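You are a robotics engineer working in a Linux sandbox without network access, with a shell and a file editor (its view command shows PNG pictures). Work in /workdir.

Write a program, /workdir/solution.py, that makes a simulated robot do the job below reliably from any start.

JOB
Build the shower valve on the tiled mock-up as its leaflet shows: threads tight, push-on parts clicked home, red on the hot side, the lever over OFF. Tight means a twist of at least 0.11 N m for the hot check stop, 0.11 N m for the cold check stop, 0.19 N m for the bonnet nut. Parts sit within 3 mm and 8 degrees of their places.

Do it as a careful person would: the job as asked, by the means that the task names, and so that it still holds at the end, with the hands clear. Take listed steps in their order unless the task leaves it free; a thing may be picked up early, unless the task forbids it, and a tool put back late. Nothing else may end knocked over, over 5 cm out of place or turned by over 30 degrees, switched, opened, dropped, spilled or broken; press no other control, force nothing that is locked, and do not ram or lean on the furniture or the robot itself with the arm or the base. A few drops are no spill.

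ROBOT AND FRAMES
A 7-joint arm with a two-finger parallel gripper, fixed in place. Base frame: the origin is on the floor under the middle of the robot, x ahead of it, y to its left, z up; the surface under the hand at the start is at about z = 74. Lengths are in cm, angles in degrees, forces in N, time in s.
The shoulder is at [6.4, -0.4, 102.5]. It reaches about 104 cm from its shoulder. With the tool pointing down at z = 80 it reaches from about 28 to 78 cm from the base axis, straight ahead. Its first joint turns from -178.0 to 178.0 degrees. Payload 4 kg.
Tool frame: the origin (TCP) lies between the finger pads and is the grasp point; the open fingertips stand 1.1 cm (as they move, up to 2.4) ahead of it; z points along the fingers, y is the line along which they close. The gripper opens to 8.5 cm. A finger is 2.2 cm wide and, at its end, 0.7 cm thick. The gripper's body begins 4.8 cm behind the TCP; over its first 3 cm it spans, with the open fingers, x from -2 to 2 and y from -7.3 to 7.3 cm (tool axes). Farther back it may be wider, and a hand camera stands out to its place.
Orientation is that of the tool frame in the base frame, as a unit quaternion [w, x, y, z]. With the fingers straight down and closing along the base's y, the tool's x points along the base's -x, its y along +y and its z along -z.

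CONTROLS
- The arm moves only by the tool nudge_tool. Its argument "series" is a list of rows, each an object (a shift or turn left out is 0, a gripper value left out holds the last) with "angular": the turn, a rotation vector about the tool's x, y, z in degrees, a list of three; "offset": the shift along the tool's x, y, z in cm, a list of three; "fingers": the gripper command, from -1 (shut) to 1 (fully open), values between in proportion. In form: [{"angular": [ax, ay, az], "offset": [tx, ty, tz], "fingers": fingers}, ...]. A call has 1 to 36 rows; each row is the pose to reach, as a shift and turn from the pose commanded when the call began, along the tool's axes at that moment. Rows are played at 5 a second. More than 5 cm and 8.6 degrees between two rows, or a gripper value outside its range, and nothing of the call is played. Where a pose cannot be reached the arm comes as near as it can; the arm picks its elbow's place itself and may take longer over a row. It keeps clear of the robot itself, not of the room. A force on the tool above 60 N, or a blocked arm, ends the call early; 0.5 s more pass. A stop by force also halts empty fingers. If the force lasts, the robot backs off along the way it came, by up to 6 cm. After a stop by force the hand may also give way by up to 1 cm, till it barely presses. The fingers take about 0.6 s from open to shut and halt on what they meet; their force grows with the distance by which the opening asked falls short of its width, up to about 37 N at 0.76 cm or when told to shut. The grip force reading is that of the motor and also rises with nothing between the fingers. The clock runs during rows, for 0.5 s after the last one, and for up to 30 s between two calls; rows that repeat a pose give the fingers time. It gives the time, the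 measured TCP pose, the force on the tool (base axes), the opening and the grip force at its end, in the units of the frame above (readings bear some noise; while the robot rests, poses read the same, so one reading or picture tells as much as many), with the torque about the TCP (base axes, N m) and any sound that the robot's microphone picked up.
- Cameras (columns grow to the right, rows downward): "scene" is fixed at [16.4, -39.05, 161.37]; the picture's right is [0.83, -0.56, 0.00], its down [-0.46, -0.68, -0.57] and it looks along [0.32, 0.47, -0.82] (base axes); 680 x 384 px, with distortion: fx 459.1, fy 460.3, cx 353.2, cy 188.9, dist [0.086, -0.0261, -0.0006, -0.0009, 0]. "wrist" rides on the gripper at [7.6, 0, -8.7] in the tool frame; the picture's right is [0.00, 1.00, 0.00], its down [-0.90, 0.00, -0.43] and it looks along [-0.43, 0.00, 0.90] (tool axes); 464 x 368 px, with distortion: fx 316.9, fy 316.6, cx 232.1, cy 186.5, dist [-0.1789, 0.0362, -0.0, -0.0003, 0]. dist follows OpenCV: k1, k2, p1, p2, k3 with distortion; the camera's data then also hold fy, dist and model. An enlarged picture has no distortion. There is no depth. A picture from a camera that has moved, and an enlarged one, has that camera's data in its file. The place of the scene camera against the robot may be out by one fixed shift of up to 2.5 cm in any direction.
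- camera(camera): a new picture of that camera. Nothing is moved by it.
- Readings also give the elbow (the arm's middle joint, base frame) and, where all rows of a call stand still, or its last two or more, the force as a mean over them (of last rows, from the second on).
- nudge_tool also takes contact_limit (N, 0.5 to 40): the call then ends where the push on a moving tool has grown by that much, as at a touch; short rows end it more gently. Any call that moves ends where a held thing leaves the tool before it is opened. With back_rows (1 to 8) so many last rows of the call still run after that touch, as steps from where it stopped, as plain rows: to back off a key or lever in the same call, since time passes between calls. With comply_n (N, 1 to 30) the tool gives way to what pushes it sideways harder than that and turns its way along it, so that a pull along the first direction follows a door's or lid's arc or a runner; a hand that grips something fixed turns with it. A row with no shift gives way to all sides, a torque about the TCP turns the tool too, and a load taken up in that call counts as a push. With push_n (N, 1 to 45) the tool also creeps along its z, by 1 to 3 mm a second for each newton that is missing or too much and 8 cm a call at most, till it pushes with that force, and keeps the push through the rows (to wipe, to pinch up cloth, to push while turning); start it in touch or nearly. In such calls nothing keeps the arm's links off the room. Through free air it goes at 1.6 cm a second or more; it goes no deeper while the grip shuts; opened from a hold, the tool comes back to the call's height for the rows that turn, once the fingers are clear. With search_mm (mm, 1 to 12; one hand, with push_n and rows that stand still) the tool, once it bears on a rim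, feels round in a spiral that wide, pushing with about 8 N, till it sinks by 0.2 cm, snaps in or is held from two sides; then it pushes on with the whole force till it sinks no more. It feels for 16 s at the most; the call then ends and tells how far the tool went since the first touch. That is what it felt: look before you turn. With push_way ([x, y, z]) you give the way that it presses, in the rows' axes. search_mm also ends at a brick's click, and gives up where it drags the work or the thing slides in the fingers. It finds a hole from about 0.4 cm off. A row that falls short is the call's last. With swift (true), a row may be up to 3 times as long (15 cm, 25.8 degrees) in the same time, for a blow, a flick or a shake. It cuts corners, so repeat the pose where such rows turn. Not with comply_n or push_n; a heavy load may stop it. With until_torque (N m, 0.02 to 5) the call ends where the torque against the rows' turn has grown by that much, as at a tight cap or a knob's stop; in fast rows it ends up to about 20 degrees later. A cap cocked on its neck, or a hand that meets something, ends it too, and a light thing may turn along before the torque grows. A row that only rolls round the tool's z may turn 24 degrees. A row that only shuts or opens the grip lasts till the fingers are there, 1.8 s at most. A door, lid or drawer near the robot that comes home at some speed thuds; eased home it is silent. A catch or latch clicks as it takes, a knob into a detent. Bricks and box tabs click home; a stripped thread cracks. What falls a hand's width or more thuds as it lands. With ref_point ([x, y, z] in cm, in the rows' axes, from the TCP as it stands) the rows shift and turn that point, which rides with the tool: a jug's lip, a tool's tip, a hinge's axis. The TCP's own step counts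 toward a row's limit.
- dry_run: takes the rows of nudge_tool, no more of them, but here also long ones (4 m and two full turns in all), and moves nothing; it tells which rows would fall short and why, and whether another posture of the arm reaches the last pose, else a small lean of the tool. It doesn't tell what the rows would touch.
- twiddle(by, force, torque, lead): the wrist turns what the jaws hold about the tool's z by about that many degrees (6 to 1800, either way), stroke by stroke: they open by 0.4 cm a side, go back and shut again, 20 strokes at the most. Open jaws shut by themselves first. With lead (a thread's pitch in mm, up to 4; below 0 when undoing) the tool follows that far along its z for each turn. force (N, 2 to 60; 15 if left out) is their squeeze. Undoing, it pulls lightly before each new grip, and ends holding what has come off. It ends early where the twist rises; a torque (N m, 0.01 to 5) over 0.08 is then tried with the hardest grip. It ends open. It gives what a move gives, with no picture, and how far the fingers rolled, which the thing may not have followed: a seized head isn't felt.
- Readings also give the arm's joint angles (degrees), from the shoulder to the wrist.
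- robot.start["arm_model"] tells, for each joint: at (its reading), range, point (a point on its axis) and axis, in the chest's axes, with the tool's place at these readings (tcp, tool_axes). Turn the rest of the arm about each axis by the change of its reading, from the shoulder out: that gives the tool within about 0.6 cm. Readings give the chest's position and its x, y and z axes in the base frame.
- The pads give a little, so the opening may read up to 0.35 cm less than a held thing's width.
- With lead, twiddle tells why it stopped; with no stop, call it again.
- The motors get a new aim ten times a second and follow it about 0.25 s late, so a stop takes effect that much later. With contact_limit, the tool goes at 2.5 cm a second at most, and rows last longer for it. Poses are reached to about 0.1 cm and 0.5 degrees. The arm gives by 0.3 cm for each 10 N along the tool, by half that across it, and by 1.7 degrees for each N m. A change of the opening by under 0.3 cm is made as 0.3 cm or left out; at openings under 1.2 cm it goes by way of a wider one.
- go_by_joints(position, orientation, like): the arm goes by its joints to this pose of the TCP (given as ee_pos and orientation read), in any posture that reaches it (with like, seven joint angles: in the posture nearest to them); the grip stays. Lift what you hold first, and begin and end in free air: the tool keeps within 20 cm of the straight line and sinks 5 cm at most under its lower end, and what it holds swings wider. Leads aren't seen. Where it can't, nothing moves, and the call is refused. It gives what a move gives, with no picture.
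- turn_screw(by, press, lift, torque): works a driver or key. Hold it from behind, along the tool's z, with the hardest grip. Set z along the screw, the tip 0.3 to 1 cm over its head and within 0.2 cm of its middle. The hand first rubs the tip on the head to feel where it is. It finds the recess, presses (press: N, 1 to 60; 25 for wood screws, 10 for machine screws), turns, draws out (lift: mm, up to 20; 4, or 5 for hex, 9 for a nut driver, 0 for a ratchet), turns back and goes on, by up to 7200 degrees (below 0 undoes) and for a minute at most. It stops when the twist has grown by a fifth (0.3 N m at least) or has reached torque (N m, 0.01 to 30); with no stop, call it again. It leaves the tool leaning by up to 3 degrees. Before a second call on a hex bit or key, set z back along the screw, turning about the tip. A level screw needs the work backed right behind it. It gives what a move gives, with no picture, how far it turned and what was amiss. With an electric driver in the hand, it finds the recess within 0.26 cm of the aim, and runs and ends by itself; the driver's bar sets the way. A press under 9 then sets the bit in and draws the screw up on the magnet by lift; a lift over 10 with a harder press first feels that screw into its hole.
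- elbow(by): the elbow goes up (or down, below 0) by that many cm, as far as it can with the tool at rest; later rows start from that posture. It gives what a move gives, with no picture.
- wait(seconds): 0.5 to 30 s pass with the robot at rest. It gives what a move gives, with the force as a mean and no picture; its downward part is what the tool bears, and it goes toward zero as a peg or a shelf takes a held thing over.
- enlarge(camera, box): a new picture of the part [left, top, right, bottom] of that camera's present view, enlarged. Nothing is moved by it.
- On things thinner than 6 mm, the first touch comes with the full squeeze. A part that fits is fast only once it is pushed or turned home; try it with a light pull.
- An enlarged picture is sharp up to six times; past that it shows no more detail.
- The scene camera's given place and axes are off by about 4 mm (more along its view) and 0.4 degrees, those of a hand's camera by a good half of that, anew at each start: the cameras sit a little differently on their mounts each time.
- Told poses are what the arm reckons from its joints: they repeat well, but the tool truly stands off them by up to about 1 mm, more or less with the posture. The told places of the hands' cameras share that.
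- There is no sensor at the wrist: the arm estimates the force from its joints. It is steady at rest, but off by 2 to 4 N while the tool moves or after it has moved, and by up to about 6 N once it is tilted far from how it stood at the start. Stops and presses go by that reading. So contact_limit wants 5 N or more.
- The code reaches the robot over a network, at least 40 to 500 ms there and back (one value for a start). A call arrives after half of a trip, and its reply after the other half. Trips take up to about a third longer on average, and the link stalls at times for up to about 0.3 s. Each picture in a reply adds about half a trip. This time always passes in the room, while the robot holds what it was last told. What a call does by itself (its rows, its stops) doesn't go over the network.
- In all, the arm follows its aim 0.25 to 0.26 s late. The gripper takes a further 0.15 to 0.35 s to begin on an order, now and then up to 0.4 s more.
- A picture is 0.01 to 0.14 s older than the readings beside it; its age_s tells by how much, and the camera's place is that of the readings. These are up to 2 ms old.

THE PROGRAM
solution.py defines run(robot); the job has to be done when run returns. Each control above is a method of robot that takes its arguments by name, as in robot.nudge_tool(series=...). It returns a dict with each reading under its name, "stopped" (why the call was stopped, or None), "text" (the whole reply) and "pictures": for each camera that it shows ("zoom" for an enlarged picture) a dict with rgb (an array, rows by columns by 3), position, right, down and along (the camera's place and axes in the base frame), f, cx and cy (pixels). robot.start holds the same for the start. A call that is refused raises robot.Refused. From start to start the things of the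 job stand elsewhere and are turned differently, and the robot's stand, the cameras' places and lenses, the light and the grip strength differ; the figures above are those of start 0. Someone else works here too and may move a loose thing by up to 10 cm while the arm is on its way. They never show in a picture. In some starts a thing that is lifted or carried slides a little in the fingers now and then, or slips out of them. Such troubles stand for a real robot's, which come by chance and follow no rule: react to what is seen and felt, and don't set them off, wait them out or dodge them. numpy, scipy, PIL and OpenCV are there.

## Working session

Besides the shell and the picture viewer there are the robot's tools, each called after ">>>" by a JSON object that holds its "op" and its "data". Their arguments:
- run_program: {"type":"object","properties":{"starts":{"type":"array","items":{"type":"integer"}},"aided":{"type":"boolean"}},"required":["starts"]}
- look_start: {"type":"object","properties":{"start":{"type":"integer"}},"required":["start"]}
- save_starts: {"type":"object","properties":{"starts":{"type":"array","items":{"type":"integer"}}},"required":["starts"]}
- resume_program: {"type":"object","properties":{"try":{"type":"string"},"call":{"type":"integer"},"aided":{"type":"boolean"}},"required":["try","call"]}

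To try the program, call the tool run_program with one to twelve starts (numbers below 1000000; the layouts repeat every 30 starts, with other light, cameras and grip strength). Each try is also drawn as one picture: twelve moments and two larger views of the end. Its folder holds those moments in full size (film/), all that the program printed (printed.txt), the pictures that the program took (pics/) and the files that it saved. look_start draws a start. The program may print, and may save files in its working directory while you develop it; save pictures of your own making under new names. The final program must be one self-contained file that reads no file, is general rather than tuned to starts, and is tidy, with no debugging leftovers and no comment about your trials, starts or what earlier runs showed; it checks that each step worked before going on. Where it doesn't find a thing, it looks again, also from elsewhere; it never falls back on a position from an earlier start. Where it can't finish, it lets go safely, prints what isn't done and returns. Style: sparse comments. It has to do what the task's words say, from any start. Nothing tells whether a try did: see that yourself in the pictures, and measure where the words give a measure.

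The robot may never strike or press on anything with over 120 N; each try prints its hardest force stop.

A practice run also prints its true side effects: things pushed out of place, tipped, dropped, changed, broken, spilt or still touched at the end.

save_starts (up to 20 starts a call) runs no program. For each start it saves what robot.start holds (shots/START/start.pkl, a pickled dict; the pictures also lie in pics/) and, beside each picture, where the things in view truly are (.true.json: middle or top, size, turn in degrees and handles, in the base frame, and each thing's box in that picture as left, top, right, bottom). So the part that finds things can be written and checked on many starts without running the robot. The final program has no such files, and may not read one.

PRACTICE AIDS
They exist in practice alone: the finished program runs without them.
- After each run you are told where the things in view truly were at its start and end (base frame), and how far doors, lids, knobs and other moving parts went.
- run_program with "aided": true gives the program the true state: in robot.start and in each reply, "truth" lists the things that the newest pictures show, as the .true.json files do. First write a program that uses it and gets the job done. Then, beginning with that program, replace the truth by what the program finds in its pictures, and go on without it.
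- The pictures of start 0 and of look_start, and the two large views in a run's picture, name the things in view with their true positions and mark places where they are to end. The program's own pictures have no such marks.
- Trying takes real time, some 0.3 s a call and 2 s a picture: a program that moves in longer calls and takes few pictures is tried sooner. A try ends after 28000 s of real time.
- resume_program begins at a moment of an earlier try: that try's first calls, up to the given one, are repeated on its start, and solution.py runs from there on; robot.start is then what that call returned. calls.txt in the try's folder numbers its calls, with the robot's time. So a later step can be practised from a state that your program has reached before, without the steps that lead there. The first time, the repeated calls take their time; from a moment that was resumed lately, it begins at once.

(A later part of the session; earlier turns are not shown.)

```bash
cd /workdir; cat src/c_view.py src/cc_find.py
```

```text
# ---------------------------------------------------------------- pictures

class View:
    """A picture and the place it was taken from. Camera axes are the columns right, down, along."""

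    def __init__(self, picture):
        self.rgb = picture["rgb"].astype(np.float32)
        self.told = np.array(picture["position"]), np.column_stack([picture[k] for k in ("right", "down", "along")])
        self.origin, self.axes = self.told
        self.f = np.array([picture["f"], picture.get("fy", picture["f"])])
        self.middle = np.array([picture["cx"], picture["cy"]]) - 0.5
        self.dist = np.array(picture.get("dist", np.zeros(5)), float)
        self.size = np.array(self.rgb.shape[1::-1])
        self.log = np.log(self.rgb + 12)
        self.fields = {}

    def mount(self, shift, error):
        """Corrects the told place by a shift in base axes and an error (move, turn) in the camera's axes."""
        origin, axes = self.told
        self.origin = origin - shift + axes @ error[:3]
        self.axes = axes @ turn(error[3:], 1)
        R = axes @ LENS_AXES.T
        self.tool = origin - shift - R @ LENS, R
        return self

    def project(self, points):
        local = (points - self.origin) @ self.axes
        xy = local[..., :2] / np.maximum(local[..., 2:], 0.1)
        if self.dist.any():
            k1, k2, p1, p2, _ = self.dist
            x, y = xy[..., 0], xy[..., 1]
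            r2 = np.minimum(x * x + y * y, 1.5)
            skew = np.stack([2 * p1 * x * y + p2 * (r2 + 2 * x * x), p1 * (r2 + 2 * y * y) + 2 * p2 * x * y], -1)
            xy = xy * (1 + k1 * r2 + k2 * r2 * r2)[..., None] + np.clip(skew, -0.01, 0.01)
        return xy * self.f + self.middle

    def on_plane(self, uv, z):
        xy = (np.asarray(uv, float) - self.middle) / self.f
        xy = cv2.undistortPoints(xy.reshape(-1, 1, 2), np.eye(3), self.dist).reshape(xy.shape)
        rays = xy @ self.axes[:, :2].T + self.axes[:, 2]
        return self.origin + rays * (z - self.origin[2]) / rays[..., 2:]

    def inside(self, uv, border=2):
        return ((uv > border) & (uv < self.size - 1 - border)).all(-1)

    def pixel(self, p):
        """The size of a pixel at that point."""
        return (p - self.origin) @ self.axes[:, 2] / self.f[0]

    def normals(self, points, pieces):
        uv = self.project(points)
        along = unit(self.project(points + 0.1 * pieces) - uv)
        return uv, along[..., ::-1] * [1, -1]

    def shows(self, points):
        """Which points are in the picture and not behind the fingers, the leaflet or the mock-up."""
        x, y, z = np.moveaxis((points - self.tool[0]) @ self.tool[1] - LENS, -1, 0)
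        seen = self.inside(self.project(points))
        for face in (1.3, 0, -1.3):
            share = (LENS[0] - face) / np.maximum(-x, 1e-6)
            out, back = abs(y * share) - self.opening / 2, fingertip(self.opening) - LENS[2] - z * share
            seen &= ~((share < 1) & (back > -0.2) & (out > -0.1) & (out < 1.1 + 0.5 * back))
        if self.site.leaflet:
            foot, yaw = self.site.leaflet
            sheet = turn(UP, yaw) @ turn([0, 1, 0], -math.degrees(math.atan2(LEAFLET_RISE, LEAFLET_RUN)))
            eye, local = (self.origin - foot) @ sheet, (points - foot) @ sheet
            up, v, _ = np.moveaxis(eye + (local - eye) * eye[2] / np.maximum(eye[2] - local[..., 2:], 0.01), -1, 0)
            seen &= (local[..., 2] > -0.5) | (abs(v) > LEAFLET_HALF) | (up < 0) | (up > math.hypot(LEAFLET_RUN, LEAFLET_RISE))
        share = (TILE - points[..., 2:]) / (self.origin[2] - points[..., 2:])
        u, v = abs(self.site.place(points + share * (self.origin - points)))
        return seen & ((share[..., 0] < 0.03) | (np.maximum(u, v) > TILE_HALF) | (u < SLOT_U) & (v < SLOT_V))

    def field(self, sigma):
        sigma = round(max(sigma, 0.8), 1)
        if sigma not in self.fields:
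            self.fields[sigma] = edge_field(self.rgb, sigma)
        return self.fields[sigma]


def sample(image, uv):
    uv = np.asarray(uv, np.float32)
    flat = uv.reshape(-1, 2)
    flat = np.resize(flat, (len(flat) // 256 + 1, 256, 2))
    values = cv2.remap(image, flat, None, cv2.INTER_LINEAR, borderMode=cv2.BORDER_REPLICATE)
    return values.reshape(-1, *image.shape[2:])[:uv.size // 2].reshape(uv.shape[:-1] + image.shape[2:])


def blur(image, sigma):
    return cv2.GaussianBlur(image, (0, 0), sigma)


def peak(values, steps):
    """The place and height of each row's highest value, between the steps."""
    i = np.clip(values.argmax(1), 1, len(steps) - 2)
    a, b, c = (values[np.arange(len(values)), i + k] for k in (-1, 0, 1))
    shift = np.clip((a - c) / np.minimum(2 * (a - 2 * b + c), -1e-9), -1, 1)
    return steps[i] + shift * (steps[1] - steps[0]), np.where(b >= np.maximum(a, c), b, 0)


def spot_mockup(view):
    """The rough place and turn of the tiled top, and how well it matches."""
    cell, corner = 0.5, np.array([-20.0, -100.0])
    grid = np.stack(np.meshgrid(np.arange(260), np.arange(400), indexing="ij"), -1) * cell + corner
    uv = view.project(np.dstack([grid, np.full(grid.shape[:2], TILE)]))
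    red, green, blue = np.moveaxis(sample(view.log, uv) * view.inside(uv)[..., None], -1, 0)
    teal = np.clip((green - red) / 0.07, 0, 1) * np.clip((green - blue) / 0.04 + 3, 0, 1)
    x, y = np.mgrid[-36:37, -36:37] * cell
    best = (-1.0,)
    for yaw in range(0, 180, 3):
        c, s, _ = heading(yaw)
        u, v = abs(x * c + y * s), abs(y * c - x * s)
        slot, far = (u < SLOT_U) & (v < SLOT_V), np.maximum(u, v)
        tile, rim = (far < TILE_HALF) & ~slot, (far > TILE_HALF) & (far < TILE_HALF + 2)
        kernel = tile / tile.sum() - 0.4 * slot / slot.sum() - 0.4 * rim / rim.sum()
        score = cv2.filter2D(teal, -1, kernel.astype(np.float32))
        best = max(best, (float(score.max()), int(score.argmax()), yaw))
    score, index, yaw = best
    middle = at_height(grid.reshape(-1, 2)[index], TILE)
    labels = middle + np.outer([LABEL_V, -LABEL_V], heading(yaw + 90))
    hot, cold = sample(blur(view.log[..., 0] - view.log[..., 2], 0.5 / view.pixel(middle)), view.project(labels))
    return score * (abs(hot - cold) > 0.25), middle, yaw if hot > cold else yaw - 180


def find_label(view, middle, yaw, side):
    """Where the HOT (side 1) or the COLD (side -1) label lies in the picture; None if it is not seen whole."""
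    u, v = heading(yaw), heading(yaw + 90)
    place = at_height(middle, TILE + 0.03) + side * LABEL_V * v
    steps = np.arange(-70, 71) * 0.05
    grid = place + steps[:, None, None] * u + steps[:, None] * v
    ink = sample(view.rgb[..., 1 - side] - view.rgb[..., 1], view.project(grid))
    inside, around = (cv2.boxFilter(ink, -1, size) for size in ((61, 29), (65, 45)))
    i, j = np.add(np.unravel_index((inside - around)[35:-35, 25:-25].argmax(), (71, 91)), (35, 25))
    place = grid[i, j]
    if not view.shows(place + np.array([a * u + b * v for a in (-1.2, 1.2) for b in (-2, 2)])).all():
        return None
    ink, steps = blur(view.rgb[..., 1 - side] - view.rgb[..., 1], 0.8), np.linspace(-0.4, 0.4, 41)
    for across, along, half, length in [(u, v, 0.7, 1.2), (v, u, 1.5, 0.45)] * 2:
        line = place + np.linspace(-length, length, 15)[:, None] * along
        sides = np.array([sample(ink, view.project(line + s * (half + steps[:, None, None]) * across)).mean(1) for s in (1, -1)])
        offsets, falls = peak(-np.gradient(ndimage.gaussian_filter1d(sides, 25 * view.pixel(place)), axis=1), steps)
        if falls.min() <= 0 or abs(offsets.mean()) > 0.12 or np.ptp(sides, axis=1).min() < 25:
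            return None
        place = place + across * (offsets[0] - offsets[1]) / 2
    return view.project(place)


def fit_mockup(views, middle, yaw):
    """Fits the mock-up's place and the hand camera's mounting error to the labels as seen from several sides."""
    shift = np.median([v.mount(np.zeros(3), np.zeros(6)).tool[0] - v.reading for v in views], axis=0)

    def misfit(x, found):
        rows = [(view.mount(shift, x[3:]).on_plane(uv, TILE + 0.03) - side * LABEL_V * heading(x[2] + 90))[:2] - x[:2]
                for view, side, uv in found]
        return np.concatenate(rows + [x[3:] * 0.1])

    x = np.r_[middle[:2], yaw, np.zeros(6)]
    for scale in (0.3, 0.1):
        found = [(view, side, find_label(view.mount(shift, x[3:]), x, x[2], side)) for view in views for side in (1, -1)]
        found = [row for row in found if row[2] is not None]
        fit = least_squares(misfit, x, args=(found,), loss="cauchy", f_scale=scale)
        x = fit.x
    print("DBG fit", x.round(2), len(found), np.sqrt(np.mean(fit.fun[:-6] ** 2)).round(3))
    if (abs(fit.fun[:-6]) < 0.1).sum() < 14:
        raise Trouble("the labels do not fit their pictures")
    return at_height(x, TILE), x[2], shift, x[3:]


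# ---------------------------------------------------------------- finding parts

CHANCE = 0.22  # the score that a wrong fit may get from the grain and from other things


def edge_field(image, sigma):
    """Each pixel's edge as its doubled angle, of length 1 where it stands clear of the grain; also the grain."""
    smooth = blur(image, sigma)
    gx, gy = (cv2.Sobel(smooth, -1, *order) / 8 for order in ((1, 0), (0, 1)))
    xx, yy, xy = (np.einsum("ijk,ijk->ij", a, b) for a, b in ((gx, gx), (gy, gy), (gx, gy)))
    grain = 2.2 * math.sqrt(np.median(xx + yy)) + 0.3 / sigma
    return np.dstack([xx - yy, 2 * xy]) / (xx + yy + grain ** 2)[..., None], smooth, grain


def doubled(normals):
    x, y = normals[..., 0], normals[..., 1]
    return np.stack([x * x - y * y, 2 * x * y], -1)


def likeness(log, tile, paints):
    red, green, blue = np.moveaxis(log - tile, -1, 0)
    table = np.array(list(PAINTS.values()), np.float32)[paints]
    off = (np.stack([red - green, green - blue, green], -1) - table[..., :3]) / table[..., 3:]
    return 1 / (1 + (off * off).sum(-1) ** 2)


def visible(view, part):
    """What the view shows of the part, and which share of its edges that is."""
    others = [other for other in view.site.built.values()
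              if other.kind is not part.kind and np.linalg.norm(other.middle - part.middle) < 10]
    edges, pieces, patches, paints = part.seen_from(view.origin, others)
    e, c = view.shows(edges), view.shows(patches)
    return edges[e], pieces[e], patches[c], paints[c], e.sum() / max(len(e), 1)


def agreement(view, edges, pieces, patches, paints, sigma):
    """How well edges and paint agree with the picture; the points may be stacks of several poses."""
    uv, normals = view.normals(edges, pieces)
    lengths = np.linalg.norm(pieces, axis=-1)
    lines = ((sample(view.field(sigma)[0], uv) * doubled(normals)).sum(-1) * lengths).sum(-1) / np.maximum(lengths.sum(-1), 3)
    if len(paints) < 4:
        return lines
    paint = likeness(sample(view.log, view.project(patches)), view.site.tile, paints).mean(-1)
    return lines * np.minimum(0.2 + 1.2 * paint, 1)


def rated(views, part):
    scores, lengths = [], []
    for view in views:
        *seen, share = visible(view, part)
        scores.append(agreement(view, *seen, 0.025 / view.pixel(part.middle)) * min(share / 0.75, 1))
        lengths.append(np.linalg.norm(seen[1], axis=1).sum() / max(min(share / 0.75, 1), 0.3) + 1e-6)
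    score = float(np.average(scores, weights=lengths))
    return replace(part, score=score, evidence=(score - CHANCE) * sum(lengths))


def soundness(views, part):
    """The score, held down by the direction whose edges agree worst, where a fit to some other thing's edge fails."""
    directions, worst = doubled(np.array([heading(angle) for angle in range(0, 180, 15)])), []
    for view in views:
        edges, pieces, patches, paints, _ = visible(view, part)
        weights = np.maximum(directions @ doubled(view.normals(edges, pieces)[1]).T, 0) ** 2
        worst.append(agreement(view, edges, 5 * weights[..., None] * pieces, patches, paints, 0.025 / view.pixel(part.middle)).min())
    return (part.score + np.mean(worst)) / 2


def edge_offsets(view, part, ways, reach):
    """For each edge point: how the ways move it across its edge, how far off the edge is seen and how clearly."""
    edges, pieces, *_ = visible(view, part)
    pixel, steps = view.pixel(part.middle), np.linspace(-reach, reach, 33)
    _, smooth, grain = view.field(min(reach / 8, 0.04) / pixel)
    uv, normals = view.normals(edges, pieces)
    across = np.gradient(sample(smooth, uv[:, None] + steps[:, None] / pixel * normals[:, None]), steps / pixel, axis=1)
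    slope = np.linalg.norm(across, axis=-1)
    crest = (slope >= np.roll(slope, 1, 1)) & (slope >= np.roll(slope, -1, 1)) & (abs(steps) < reach)
    merit = crest * slope / (slope + 2 * grain) * np.exp(-(steps / reach) ** 2 * 1.5)
    offsets, height = peak(slope * (abs(np.arange(33) - merit.argmax(1)[:, None]) <= 1), steps)
    moves = [way[:3] + np.cross(np.radians(way[3:]), edges - part.middle) for way in ways]
    effect = np.column_stack([((view.project(edges + 0.01 * move) - uv) * normals).sum(1) for move in moves]) * pixel * 100
    return effect, offsets, height ** 2 / (height ** 2 + 4 * grain ** 2)


def pull_to_edges(views, part, ways):
    """Moves the part in these ways till its edges lie on those seen."""
    total, prior = np.zeros(len(ways)), 0.01
    for reach in np.geomspace(0.4, max(0.08, 1.5 * min(view.pixel(part.middle) for view in views)), 5):
        effect, offsets, trust = map(np.concatenate, zip(*(edge_offsets(view, part, ways, reach) for view in views)))
        step = np.zeros(len(ways))
        for _ in range(5):
            weights = trust / (1 + ((effect @ step - offsets) / (reach / 3)) ** 2)
            step = np.linalg.solve(effect.T * weights @ effect + prior * np.eye(len(ways)),
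                                   effect.T @ (weights * offsets) - prior * total)
        total += step
        part = part.shifted(*np.split(step @ ways, 2))
    return rated(views, part)


def match(views, part, shifts, spins=(), starts=2):
    """The best fit of the part within these shifts and turns, each to either side."""
    ways = np.array([[*shift, 0, 0, 0] for shift in shifts] + [[0, 0, 0, *spin] for spin in spins])
    spread = np.linalg.norm(ways / np.repeat([0.12, min(20 / part.kind.span, 5)], 3), axis=1)
    count = int(np.clip(np.prod(np.maximum(spread, 1)), 20, 3000))
    moves, spins = np.split((qmc.Halton(len(ways), seed=0).random(count) * 2 - 1) @ ways, 2, axis=1)
    turns = Rotation.from_rotvec(spins, degrees=True).as_matrix().transpose(0, 2, 1)

    def tried(points):
        return (points - part.middle) @ turns + (part.middle + moves)[:, None]

    merits, hulls, seeds = np.zeros(count), tried(part.hull[::5]), [part]
    for view in views:
        edges, pieces, patches, paints, _ = visible(view, part)
        merits += agreement(view, tried(edges), pieces @ turns, tried(patches), paints, 0.09 / view.pixel(part.middle))
    for _ in range(starts):
        best = merits.argmax()
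        seeds.append(part.shifted(moves[best], spins[best]))
        merits[np.linalg.norm(hulls - hulls[best], axis=-1).mean(1) < 0.4] = -1
    return likeliest(pull_to_edges(views, seed, ways) for seed in seeds)


def likeliest(fits):
    return max(fits, key=lambda fit: fit.evidence if fit.evidence > 0 else fit.score - 1)


def distinct(fits):
    """The fits that differ from all better ones, the best first."""
    kept = []
    for fit in sorted(fits, key=lambda fit: -fit.score):
        if all(np.linalg.norm(fit.middle - other.middle) > 0.5 or fit.axis @ other.axis < 0.97 for other in kept):
            kept.append(fit)
    return kept


def match_resting(views, part, reach, starts=2):
    turns = part.kind.keyed or part.slanted
    return match(views, part, np.eye(3)[:2] * reach, [UP * min(20 * reach, 25)] * int(turns), starts)


def match_free(views, part, reach, lean):
    """A fit that does not count on the part resting on a level top; the first view gives its bearing."""
    sight = views[0].axes.T * np.array([[0.6], [0.6], [reach]])
    sight[2] = unit(part.middle - views[0].origin) * reach
    return match(views, part, sight, part.R.T[:2 + part.kind.keyed] * lean, starts=4)


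def sightings(view, kind, rest, level, allowed):
    """The likeliest places in the whole picture for a part that rests in this way, each fitted."""
    cell = 0.2
    z = np.median(kind.resting(rest, np.zeros(3), 0, level).seen_from(1000 * UP)[0][:, 2])
    corners = view.on_plane(np.array([[0, 0], [1, 0], [0, 1], [1, 1]]) * view.size, z)[:, :2]
    middle = view.on_plane(view.middle, z)[:2]
    low, high = np.maximum(corners.min(0), middle - 36), np.minimum(corners.max(0), middle + 36)
    x, y = np.meshgrid(np.arange(low[0], high[0], cell), np.arange(low[1], high[1], cell))
    grid = np.dstack([x, y, np.full(x.shape, z)])
    free, border = allowed(grid) & view.inside(view.project(grid)), int(kind.span / cell) + 1
    if not free.any():
        return []
    crop = tuple(slice(max(i.min() - border, 0), i.max() + border) for i in free.nonzero())
    grid, free = grid[crop], free[crop]
    shown = view.shows(grid)
    plan = sample(blur(view.rgb, 0.3 * cell / view.pixel(at_height(middle, z))), view.project(grid))
    lines = blur(edge_field(plan, 0.7)[0], 0.8) * shown[..., None]
    slant = (view.origin - at_height(middle, z)) / (view.origin[2] - z)

    @functools.cache
    def layer(k):
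        values = lines[..., k] if k < 2 else likeness(np.log(plan + 12), view.site.tile, k - 2) * shown
        return np.pad(values, border).astype(np.float32)

    def gather(points, indices, weights):
        total = np.zeros(free.shape, np.float32)
        cells = ((points - (points[:, 2:] - z) * slant) / cell).round().astype(int).clip(-border, border) + border
        for (column, row, _), k, weight in zip(cells, indices, weights):
            total += np.float32(weight) * layer(k)[row:row + free.shape[0], column:column + free.shape[1]]
        return total / max(len(points), 1)

    yaws = np.arange(0, 360, 12 if kind.span > 8 else 20) if kind.keyed or rest[0] % 180 else [0]
    scores = []
    for yaw in yaws:
        edges, pieces, patches, paints = kind.resting(rest, np.zeros(3), yaw, level).seen_from(1000 * slant)
        weights, halves = -doubled(unit(pieces - pieces[:, 2:] * slant)), []
        for sign in (1, -1):
            some = np.flatnonzero(sign * weights @ doubled(heading(yaw)) > 0)
            some = some[np.linspace(0, len(some) - 1, min(len(some), 45)).astype(int)]
            halves.append(sum(gather(edges[some], [k] * len(some), weights[some, k]) for k in (0, 1)))
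        score = 0.6 * np.minimum(*halves) + 0.4 * np.maximum(*halves)
        paint = gather(patches, 2 + paints, np.ones(len(paints)))
        scores.append((score + 0.15) * (0.1 + paint if len(paints) else 1))
    best, turned = np.max(scores, axis=0) * free, np.argmax(scores, axis=0)
    found = []
    for least in best.max() * np.array([0, 0, 0.75, 0.8, 0.85]):
        index = np.unravel_index(best.argmax(), best.shape)
        if best[index] > max(least, 0.1):
            found.append(match_resting([view], kind.resting(rest, grid[index], yaws[turned[index]], level), 0.5, 1))
        best[np.linalg.norm(grid - grid[index], axis=-1) < 2] = 0
    return found


def leaning_plates(view):
    """Fits of the trim plate at any slant, from the red and blue spots that could be its dots."""
    pixel, rays, fits = view.pixel(view.on_plane(view.middle, TILE)), [], []
    for colour, other in ((0, 1), (2, 0)):
        tint = view.log[..., colour] - view.log[..., other]
        like = blur(tint, 0.6 / pixel) - blur(tint, 1.2 / pixel)
        spots = np.argwhere((like == ndimage.maximum_filter(like, 9)) & (like > 0.05))
        spots = spots[np.argsort(-like[tuple(spots.T)])[:7], ::-1]
        rays.append([unit(view.on_plane(uv, TILE) - view.origin) for uv in spots])
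    outline = PLATE.resting(UPRIGHT, np.zeros(3), 0, 0).seen_from(1000 * UP)
    (red_dot, blue_dot), none = (body.p for body in PLATE.bodies[1:]), np.zeros(0)
    for red, blue in itertools.product(*rays):
        poses = []
        for ratio, roll in itertools.product(np.geomspace(0.75, 1.33, 35), range(-48, 49, 4)):
            y = blue * ratio - red
            x = unit(np.cross(y, UP))
            R = np.column_stack([x, unit(y), np.cross(x, unit(y))]) @ turn([0, 1, 0], roll)
            p = view.origin + red * np.linalg.norm(blue_dot - red_dot) / max(np.linalg.norm(y), 0.01) - R @ red_dot
            if R[2, 2] > 0.6 and BENCH - 1 < p[2] - PLATE.radius * math.hypot(*R[:2, 2]) < TILE + 6:
                poses.append((p, R.T))
        if poses:
            places, turns = map(np.array, zip(*poses))
            merits = agreement(view, outline[0] @ turns + places[:, None], outline[1] @ turns, none, none, 0.18 / pixel)
            fits.append((merits.max(), Part(PLATE, places[merits.argmax()], turns[merits.argmax()].T)))
    return [match_free([view], part, 1, 5) for _, part in sorted(fits, key=lambda fit: -fit[0])[:2]]


def find_leaflet(views, middle, yaw):
    """The middle of the leaflet's lower edge and the way it leans back; None if it is not seen."""
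    slope = unit([LEAFLET_RUN, 0, LEAFLET_RISE])
    foot = [((0.2, v, 0.3), (-0.6, v, 0)) for v in np.linspace(-20, 20, 30)]
    sides = [(s * slope + (0, side * (LEAFLET_HALF - 0.4), 0), s * slope + (0, side * (LEAFLET_HALF + 0.6), 0))
             for s in np.linspace(1, 10, 10) for side in (1, -1)]
    pairs = np.array(foot + sides)
    u, v = np.meshgrid(np.arange(TILE_HALF, 28, 0.3), np.arange(-10, 14, 0.5))
    places = at_height(middle, BENCH) + np.outer(u, heading(yaw)) + np.outer(v, heading(yaw + 90))
    best = (0.0, None)
    for turned in yaw + np.arange(-8, 8.1, 1.5):
        points = places[:, None, None] + pairs @ turn(UP, turned).T
        steps = []
        for view in views:
            uv = view.project(points)
            blue = sample(view.log[..., 2], uv)
            steps.append(np.clip(blue[..., 0] - blue[..., 1], 0, 0.3) * view.inside(uv).all(-1))
        scores = np.max(steps, axis=0).mean(1)
        if scores.max() > max(best[0], 0.15):
            best = scores.max(), (places[scores.argmax()], turned)
    print("DBG leaflet", round(float(best[0]), 2), best[1] and (best[1][0] + heading(best[1][1]) * 9.65).round(1), best[1] and round(best[1][1] - 90, 1))
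    return best[1]
```

```bash
cd /workdir; cat dev/dbg.py dev/drop.py dev/off.py dev/sv.py dev/r1.py dev/p3.py dev/ed.py
```

```text
import pickle, time
LOG = {"views": [], "calls": []}
def trace(*a):
    with open('trace.txt', 'a') as f: print(*a, file=f)
def log_call(arm, name, arguments):
    r = arm.reply
    ex = [l[:260] for l in r['text'].split('\n') if not l.startswith(('time_s','ee_pos','orientation','contact_force','torque','gripper_w','grip_force','joint','elbow','chest','mean force'))]
    a = {k: v for k, v in arguments.items() if k not in ('series', 'position', 'orientation', 'like', 'push_way')}
    trace(' ', r['time_s'], name[:5], len(arguments.get('series', [])), a or '', r['ee_pos'], np.round(hand_angles(arm.measured()[1]), 1).tolist(), 'F', r['contact_force'], 'w', r['gripper_width'], 'j', np.round(r['joint angles']).astype(int).tolist(), ex or '')
TAG = [None]
LAST = {}
def log_view(arm, view, picture):
    held = arm.load and (arm.load.kind.name, arm.load.p, arm.load.R)
    rec = dict(picture={k: v for k, v in picture.items() if k != 'rgb'}, png=cv2.imencode('.png', picture['rgb'])[1], reading=view.reading, opening=view.opening, shift=arm.shift, error=arm.error, tag=TAG[0], truth=LAST.get('truth'), t=arm.reply['time_s'], held=held, tile=view.site and view.site.tile, built=view.site and {k.name: (b.p, b.R) for k, b in view.site.built.items()}, loose=view.site and {k.name: (b.p, b.R) for k, b in view.site.loose.items()})
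    with open('views.pkl', 'ab') as f: pickle.dump(rec, f)
    LOG['views'].append(0)
    trace('  view', len(LOG['views']) - 1, TAG[0])
def true_of(kind):
    for t in LAST.get('all', {}).values():
        if t['name'].endswith(kind.name): return t
def log_part(what, kind, part, found=()):
    t = true_of(kind); s = ''
    if part:
        with open('fits.pkl', 'ab') as f: pickle.dump((len(LOG['views']) - 1, what, kind.name, part.p, part.R, part.score), f)
        s = f"{part.score:.2f}/{part.evidence:.1f} at {part.middle.round(2)} tip {math.degrees(math.acos(np.clip(part.axis[2], -1, 1))):.0f} yaw {bearing(part.R[:, 0] if kind.keyed else part.axis):.0f}"
        s += ' others ' + str(sorted({(round(f.evidence), round(f.score, 2), round(float(f.axis[2])), round(bearing(f.axis) / 30) * 30 * (abs(f.axis[2]) < .5).item()) for f in found}, reverse=True)[1:5]).replace(' ', '') if found else ''
    trace('*', what, kind.name, s, '| true', t and (t['centre'], t['yaw'], t['tilt']))
def log_held(held, view, *fits):
    for f in fits:
        with open('fits.pkl', 'ab') as g: pickle.dump((len(LOG['views']) - 1, 'held', f.kind.name, f.p, f.R, f.score), g)
    t = true_of(held.kind)
    trace('* held', held.kind.name, *[f"{f.score:.2f}/{f.evidence:.1f} d {(f.middle - held.middle).round(2)} w {rotvec(f.R @ held.R.T).round(1)}" for f in fits], 'at', fits[0].out_of(*view.tool).middle.round(2), '| true', t and (t['centre'], t['yaw'], t['tilt']))
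class Spy:
    def __init__(s, robot): s._r = robot; s.start = robot.start; s.Refused = robot.Refused; s._note(robot.start)
    def _note(s, r):
        LAST['truth'] = r.get('truth')
        for t in r.get('truth') or []: LAST.setdefault('all', {})[t['name']] = t
    def __getattr__(s, n):
        f = getattr(s._r, n)
        def g(**k):
            r = f(**k)
            if r.get('pictures'): s._note(r)
            return r
        return g
_print = print
def print(*a, **k):
    if 'file' not in k:
        trace('#', *a)
        if str(a[0]).startswith('DBG'): return
    _print(*a, **k)

# practice only: opens the fingers once in the first carry of each part
DROP = {"done": set(), "rng": None}
_play = Arm.play
def play(self, poses, **options):
    k = self.load and self.load.kind
    if k and not options and len(poses) > 8 and k not in DROP["done"] and k in DROP_KINDS:
        DROP["done"].add(k)
        rng = DROP["rng"] = DROP["rng"] or np.random.default_rng(int(abs(self.robot.start["ee_pos"][0] * 1000 + self.robot.start["ee_pos"][1] * 7919)) + SEED)
        n = min(len(poses), 36); at = int(rng.integers(3, max(4, n - 2))); f = min((self.held_width + 1.2) / 4.25 - 1, 1)
        rows = [{"offset": (self.R.T @ (p - self.p)).tolist(), "angular": rotvec(self.R.T @ R).tolist(), **({"fingers": f} if i >= at - 2 else {})} for i, (p, R) in enumerate(poses[:min(at + 2, n)])]
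        self.load = None
        self.call("nudge_tool", series=rows); self.p, self.R = self.measured()
        print("DBG forced drop", k.name, at, "of", len(poses), self.p.round(1))
        raise Dropped("forced drop")
    return _play(self, poses, **options)
Arm.play = play
_install = Job.install
def install(self, kind):
    try: _install(self, kind)
    except GiveUp as e:
        print("FAILED", e)
        if kind not in (HOT_STOP, COLD_STOP, RING, SLEEVE, PLATE): raise
Job.install = install
DROP_KINDS, SEED = STEPS, 5
import sys; sys.path.insert(0,'/workdir/dev')
from sv import *
import functools
np.set_printoptions(precision=2, suppress=True, linewidth=200)
L = load_src(); kinds = {k.name: k for k in L.STEPS + [L.VALVE]}
def load(r):
    r = 'runs/' + r; recs = records(r); mid, yaw, shift, error = pickle.load(open(r + '/mock.pkl', 'rb'))[:4]
    import re
    m = re.search(r'DBG leaflet \S+ \[ *(\S+) +(\S+) +\S+ *\] (\S+)', open(r + '/trace.txt').read()); leaflet = None
    if m: ly = float(m[3]) + 90; leaflet = (np.array([float(m[1]), float(m[2]), 74]) - L.heading(ly) * 9.65, ly)
    @functools.lru_cache(24)
    def make(i):
        rec = recs[i]; v = view_of(L, rec); v.site = L.Site(mid, yaw); v.site.tile = rec['tile']; v.tag = rec['tag'] or ''; v.site.leaflet = leaflet if i > 14 else None
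        for key in ('built', 'loose'):
            for n, (p, R) in (rec.get(key) or {}).items(): getattr(v.site, key)[kinds[n]] = L.Part(kinds[n], p, R)
        return v
    class Views:
        rec = recs
        def __len__(s): return len(recs)
        def __getitem__(s, i): return [make(j) for j in range(*i.indices(len(recs)))] if isinstance(i, slice) else make(range(len(recs))[i])
    views = Views()
    return views, [(i, what, L.Part(kinds[n], p, R, s)) for i, what, n, p, R, s in fits(r)]
RUNS = ['015_start0', '015_start1', '015_start11', '015_start2', '016_start0', '016_start1', '016_start2', '017_start0', '017_start1']
def sheet(items, cols=4, sc=.8):
    tiles = []
    for v, part, text in items:
        s = sc * 464 / v.rgb.shape[1]; im = draw(L, v, part, s) if part else cv2.resize(v.rgb.astype(np.uint8), None, fx=s, fy=s); cv2.putText(im, text, (3, 12), 0, 0.4, (255, 255, 0), 1); tiles.append(im)
    save('pics/m.png', tiles, cols)
# sv.py cols scale run:view[,view..] ...   (+ for overlay of the logged fit)
import sys; sys.path.insert(0,'/workdir/dev')
from tr import *
def fits(r):
    out = []
    try:
        with open(r + '/fits.pkl', 'rb') as f:
            while True: out.append(pickle.load(f))
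    except (EOFError, FileNotFoundError): return out
if __name__ == '__main__':
    L = load_src(); tiles = []; kinds = {k.name: k for k in L.STEPS}
    for a in sys.argv[3:]:
        r, ids = a.split(':'); r = 'runs/' + r; recs = records(r); F = fits(r)
        for i in ids.split(','):
            over = i.endswith('+'); i = int(i.strip('+')); v = view_of(L, recs[i]); sc = float(sys.argv[2]) * 464 / v.rgb.shape[1]
            im = cv2.resize(v.rgb.astype(np.uint8), None, fx=sc, fy=sc, interpolation=cv2.INTER_AREA if sc < 1 else cv2.INTER_CUBIC)
            if over:
                for f in [f for f in F if f[0] == i][-1:]:
                    part = L.Part(kinds[f[2]], f[3], f[4])
                    if f[1] == 'held': part = part.out_of(*v.tool)
                    draw(L, v, part, sc, im)
            cv2.putText(im, f'{i} {recs[i]["tag"]}', (3, 12), 0, 0.4, (255, 255, 0), 1); tiles.append(im)
    save('pics/m.png', tiles, int(sys.argv[1]))
from off import *
def offline_arm(s, p, R, width=8.5):
    start = pickle.load(open(f'shots/{s}/start.pkl', 'rb'))
    class Rb: pass
    rb = Rb(); rb.start = start; arm = L.Arm(rb)
    arm.p, arm.R = np.array(p), R; arm.reply = dict(start, gripper_width=width); arm.reply['joint angles'] = arm.reach.joints(arm.p, arm.R).tolist()
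    return arm
if __name__ == '__main__':
    views, F = load('022_start10'); i = 38; site = views[i].site; part = [f for f in F if f[0] == i][-1][2]; site.loose[part.kind] = part
    arm = offline_arm(10, [45.85, -5.34, 83.84], L.hand_axes(260, -24.1, .3))
    grasp, rest = L.plan_move(arm.reach, site, part)
    tips = L.moved(L.hand_balls(grasp.opening), grasp.p, grasp.R)[:12, 2].min()
    back = grasp.away * (part.hull[:, 2].max() + 1.2 - tips) / grasp.away[2]
    goal = grasp.p + back, grasp.R
    print(goal[0], np.round(L.hand_angles(goal[1])), rest, arm.reach.joints(*goal), arm.reach.room(*goal), site.middle)
    room = arm.reach.room
    def spy(p, R):
        r = room(p, R); print(p, np.round(L.hand_angles(R)), arm.reach.joints(p, R).round(), round(r, 1)); return r
    arm.reach.room = spy
    arm.route((arm.p, arm.R), goal, site.blocks(), 1.0)
# random drops near the mock-up: which cannot be taken
from p1 import *
rng = np.random.default_rng(int(sys.argv[2])); r = sys.argv[1]
site0, views, truth = survey_views(r); s = r.split('start')[1]
reach = L.Reach(pickle.load(open(f'shots/{s}/start.pkl', 'rb'))); leaf = L.find_leaflet(views, site0.middle, site0.yaw)
n = bad = 0
for it in range(int(sys.argv[3])):
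    i = rng.integers(10); k = L.STEPS[i]
    if k is L.PLATE: continue
    site = L.Site(site0.middle, site0.yaw); site.leaflet = leaf
    site.loose = {kk: truth[kk] for kk in L.STEPS[i + 1:] if kk in truth}
    for kk in L.STEPS[:i]: site.built[kk] = site.seat(kk, kk.home)
    rest = k.rests[rng.integers(len(k.rests))]
    side = rng.integers(4); t = rng.uniform(-11, 11); yaw = rng.uniform(0, 360); gap = rng.choice([0, 0, .5, 1.5])
    n_ = L.heading(site.yaw + 90 * side); part = k.resting(rest, site.middle, yaw, 74.)
    d = 11 + gap - ((part.hull - site.middle) @ n_).min()
    part = k.resting(rest, site.middle + n_ * d + t * L.heading(site.yaw + 90 * side + 90), yaw, 74.)
    if L.clearances(np.pad(part.hull, ((0, 0), (0, 1))), site.blocks(k)).min() < -0.05: continue
    n += 1
    try:
        t0 = time.time(); txt = describe(reach, site, part)[0]
        if 'AWK' in txt: print(txt, rest, 'side', side, 'gap', gap, 'axis', round(L.wrap(L.bearing(part.axis) - L.bearing(n_))), round(time.time() - t0), 's', flush=True)
    except L.Trouble as e:
        bad += 1; print('FAIL', k.name, rest, 'side', side, 'gap', gap, 'axis', round(L.wrap(L.bearing(part.axis) - L.bearing(n_))), site.place(part.middle), e, flush=True)
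print(n, bad)
def sub(path, *pairs):
    s = open(path).read()
    for a, b in zip(pairs[::2], pairs[1::2]):
        assert s.count(a) == 1, (path, a, s.count(a))
        s = s.replace(a, b)
    open(path, 'w').write(s)
```

```bash
cd /workdir; cat dev/p1.py; grep -n "" runs/024_start43/trace.txt | grep -n -A14 "view 104" | cut -c1-260 | head -60; python3 dev/sv.py 3 0.9 024_start43:103+,104+,105+,113+,116+,117
```

```text
from g3 import *
def describe(reach, site, part):
    k = part.kind
    L.vantage(reach, site, part.middle, max(20, 1.7 * k.span), part.axis if abs(part.axis[2]) < .5 else None)
    g, rest = L.plan_move(reach, site, part)
    if rest == L.AS_HELD: return f'{k.name} AWKWARD w{g.width:.1f}+{g.opening - g.width:.1f} {np.round(L.hand_angles(g.R))} {g.held.middle} gap {L.clearances(L.moved(L.hand_balls(g.opening), g.p, g.R), site.blocks(k)).min():.2f}', 9, rest
    c, goal = L.setting(reach, site, g.held, g.width, rest, site.free_spots(reach, k, part.middle))
    p2, R2 = L.hand_for(g.held, goal); a = L.hand_angles(g.R)
    return f"{k.name.split()[-1]} r{reach.radius(g.p):.0f} w{g.width}+{g.opening - g.width:.1f} t{a[1]:.0f}b{a[2]:.0f}>{L.hand_angles(R2)[1]:.0f}" + (f' STAGE{rest[0]}' if rest else '') + f' c{c:.1f}', c, rest
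if __name__ == '__main__':
  for r in sys.argv[1:]:
    site, views, truth = survey_views(r); s = r.split('start')[1]
    reach = L.Reach(pickle.load(open(f'shots/{s}/start.pkl', 'rb')))
    site.leaflet = L.find_leaflet(views, site.middle, site.yaw)
    site.loose = {k: p for k, p in truth.items() if k is not L.VALVE}
    out = []; t0 = time.time()
    for k in L.STEPS:
        part = site.loose.get(k)
        if part:
            try:
                txt, c, rest = describe(reach, site, part)
                if k in (L.CARTRIDGE, L.SPLINE, L.LEVER, L.CAP) or c > 2.5 or rest: out.append(txt)
            except L.Trouble as e: out.append(f'{k.name} FAIL {e} {site.place(part.middle)} r{reach.radius(part.middle):.0f}')
            del site.loose[k]
        site.built[k] = site.seat(k, k.home)
    print(s, '; '.join(out), round(time.time() - t0), flush=True)
645:645:  view 104 inspect handle spline
646-646:* inspect handle spline 0.80/22.3 at [ 48.57 -27.33  74.9 ] tip 90 yaw 151 others [(13,0.65,0,-30),(3,0.3,0,30),(2,0.27,0,60),(1,0.24,1,0)] | true ([48.5, -27.3, 74.9], -28.0, 90)
647-647:# DBG soundness 0.73
648-648:  1146.3 nudge 10  [49.42, -29.58, 81.63] [225.3, -16.2, -4.1] F [0.6, -0.3, -1.7] w 8.53 j [-37, 46, 11, 86, -29, 57, -72] 
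649-649:  1149.1 nudge 11  [47.81, -27.69, 79.78] [151.3, -7.6, -8.0] F [1.0, -1.7, 0.3] w 8.53 j [-20, 43, 30, 102, -46, 43, -132] 
650-650:  1150.2 elbow 0 {'by': 30} [47.83, -27.67, 79.76] [151.3, -7.7, -8.0] F [0.7, -1.3, 0.4] w 8.53 j [-24, 41, 23, 102, -40, 40, -136] ['out of reach, approached as far as the arm can: row 1']
651-651:  1151.7 nudge 1  [47.82, -27.67, 79.77] [151.3, -7.7, -8.0] F [0.8, -1.2, 0.3] w 3.35 j [-24, 41, 23, 102, -40, 40, -136] 
652-652:  view 105 hover handle spline
653-653:* hover handle spline 0.67/24.4 at [ 48.56 -27.36  74.9 ] tip 90 yaw 153 others [(10,0.88,0,150),(10,0.87,0,150)] | true ([48.5, -27.3, 74.9], -28.0, 90)
654-654:  1153.5 nudge 2  [47.86, -27.77, 79.77] [152.4, -8.4, -8.2] F [0.7, -1.2, 0.7] w 3.35 j [-25, 41, 22, 102, -41, 39, -135] 
655-655:  1154.6 nudge 2  [47.87, -27.77, 79.64] [152.9, -8.0, -7.9] F [0.6, -1.2, 0.3] w 3.35 j [-24, 41, 23, 102, -40, 40, -135] 
656-656:  1156.4 nudge 6 {'contact_limit': 7} [47.95, -27.37, 77.0] [152.9, -8.0, -7.9] F [1.0, -0.4, 0.0] w 3.35 j [-25, 44, 21, 103, -43, 36, -133] 
657-657:  1157.4 nudge 2  [47.94, -27.39, 77.0] [152.7, -7.6, -8.0] F [0.9, -0.6, -0.2] w 3.35 j [-26, 44, 21, 103, -42, 37, -133] 
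658-658:  1158.4 nudge 2  [48.03, -27.37, 76.9] [152.9, -8.4, -8.2] F [0.6, -0.2, 0.2] w 3.35 j [-26, 44, 20, 103, -43, 36, -132] 
659-659:  1159.5 nudge 2  [48.04, -27.45, 76.93] [152.4, -7.7, -8.2] F [0.9, 0.1, 0.4] w 3.35 j [-25, 44, 21, 103, -43, 37, -133] 
```

View /workdir/pics/m.png

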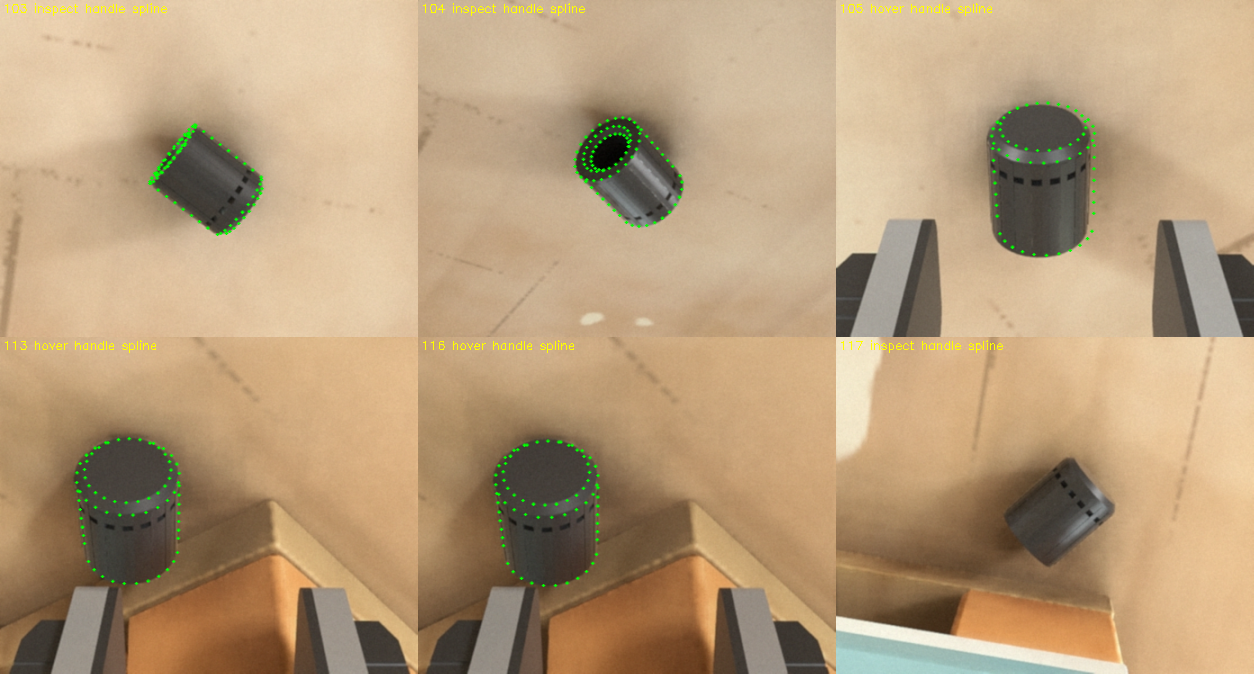

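```bash
cd /workdir; grep -A32 "view 111 " runs/024_start43/trace.txt | cut -c1-330
```

```text
  view 111 inspect handle spline
* first handle spline 0.59/5.4 at [ 50.84 -15.15  74.9 ] tip 90 yaw -128 others [(4,0.41,0,60),(0,0.23,1,0),(0,0.2,-1,0)] | true ([50.8, -15.2, 74.9], 142.0, 90)
  1186.0 nudge 7  [49.99, -19.83, 82.96] [260.2, -24.0, 0.2] F [1.0, -1.3, -0.7] w 8.53 j [-48, 46, -18, 87, -10, 58, -59] 
  view 112 inspect handle spline
* inspect handle spline 0.60/11.6 at [ 50.87 -15.16  74.9 ] tip 90 yaw -128 others [(9,0.46,0,60),(-1,0.19,0,-30)] | true ([50.8, -15.2, 74.9], 142.0, 90)
# DBG soundness 0.49
  1190.5 nudge 6  [50.15, -16.04, 79.58] [232.3, -23.9, 0.0] F [0.7, -0.1, -0.8] w 8.53 j [-46, 42, -16, 105, -24, 34, -73] 
  1192.3 nudge 1  [49.09, -15.38, 79.87] [233.6, -24.1, -1.7] F [-18.3, 5.3, 10.9] w 2.76 j [-46, 42, -16, 106, -23, 36, -73] 
  view 113 hover handle spline
* hover handle spline 0.60/17.3 at [ 50.91 -15.21  74.9 ] tip 90 yaw -128 others [(8,0.72,0,-120),(7,0.7,0,-120)] | true ([50.8, -15.2, 74.9], 142.0, 90)
  1194.6 nudge 2  [49.07, -15.38, 79.87] [232.9, -24.1, -1.8] F [-18.8, 5.1, 11.9] w 2.76 j [-46, 42, -16, 106, -24, 36, -73] 
  1195.6 nudge 2  [49.16, -15.43, 79.8] [232.8, -24.6, -2.0] F [-32.7, 5.1, 17.8] w 2.96 j [-46, 42, -16, 106, -24, 37, -73] 
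  1196.6 nudge 2  [49.16, -15.43, 79.81] [232.5, -24.1, -2.0] F [-36.5, 1.7, 18.3] w 2.96 j [-46, 42, -15, 106, -24, 37, -74] 
  1197.8 nudge 7 {'contact_limit': 7} [49.0, -15.36, 79.83] [233.2, -24.4, -3.1] F [-4.2, 0.4, 3.4] w 2.55 j [-46, 42, -15, 105, -24, 38, -73] ["stopped in row 3: the force on the tool changed by as much as was asked; the commanded pose now lies on the row's line, as far along as the tool got"]
  1199.0 nudge 7 {'contact_limit': 7} [49.01, -15.4, 79.37] [233.0, -24.0, -2.8] F [-3.5, -0.9, -0.1] w 2.55 j [-46, 43, -14, 105, -24, 37, -73] ["stopped in row 3: the force on the tool changed by as much as was asked; the commanded pose now lies on the row's line, as far along as the tool got"]
  1200.2 nudge 6 {'contact_limit': 7} [49.0, -15.43, 79.37] [233.2, -24.1, -3.0] F [-0.8, -1.4, 0.1] w 2.52 j [-46, 43, -14, 105, -24, 38, -73] ["stopped in row 2: the force on the tool changed by as much as was asked; the commanded pose now lies on the row's line, as far along as the tool got"]
# handle spline: the fingers met something on their way down
  1201.6 nudge 4  [49.1, -15.45, 83.43] [233.1, -24.0, -2.8] F [0.0, -1.2, -1.5] w 2.52 j [-45, 38, -13, 104, -24, 43, -75] 
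  1205.0 nudge 10  [50.72, -14.32, 84.14] [-80.4, 12.1, 0.2] F [1.6, -1.2, -0.2] w 2.52 j [-11, 33, 0, 104, 18, 39, -84] 
  1206.6 nudge 1  [50.76, -14.31, 84.21] [-79.9, 12.1, 0.2] F [1.8, -0.9, 0.0] w 8.48 j [-11, 33, 0, 104, 18, 39, -83] 
  view 114 inspect handle spline
* first handle spline 0.59/5.3 at [ 50.88 -15.16  74.9 ] tip 90 yaw -128 others [(5,0.47,0,60),(0,0.25,1,0),(0,0.2,-1,0)] | true ([50.8, -15.2, 74.9], 142.0, 90)
  1209.9 nudge 7  [50.07, -19.88, 82.97] [260.0, -23.8, -0.0] F [0.1, -0.8, -0.5] w 8.48 j [-47, 46, -15, 87, -12, 59, -58] 
  view 115 inspect handle spline
* inspect handle spline 0.62/12.2 at [ 50.89 -15.16  74.9 ] tip 90 yaw -128 others [(10,0.47,0,60),(1,0.24,1,0)] | true ([50.8, -15.2, 74.9], 142.0, 90)
# DBG soundness 0.51
  1213.8 nudge 6  [50.17, -16.07, 79.54] [231.8, -24.0, -0.0] F [1.3, -0.3, 0.3] w 8.48 j [-46, 42, -15, 106, -26, 34, -72] 
  1216.4 nudge 1  [49.07, -15.4, 79.86] [233.2, -24.2, -1.7] F [-19.1, 5.4, 13.0] w 2.81 j [-46, 42, -15, 106, -25, 36, -72] 
  view 116 hover handle spline
* hover handle spline 0.61/17.9 at [ 50.91 -15.19  74.9 ] tip 90 yaw -129 others [(8,0.72,0,-120),(7,0.69,0,-120)] | true ([50.8, -15.2, 74.9], 142.0, 90)
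  1218.0 nudge 2  [49.07, -15.41, 79.85] [232.6, -24.2, -2.0] F [-21.3, 5.1, 12.6] w 2.83 j [-46, 42, -14, 106, -25, 37, -73] 
  1219.0 nudge 2  [49.15, -15.43, 79.83] [232.3, -24.4, -1.8] F [-33.4, 4.4, 18.2] w 2.96 j [-46, 42, -15, 106, -25, 36, -72] 
  1220.0 nudge 2  [49.18, -15.44, 79.82] [232.4, -24.2, -2.3] F [-40.2, -0.6, 17.7] w 2.99 j [-45, 42, -14, 105, -25, 37, -73] 
```

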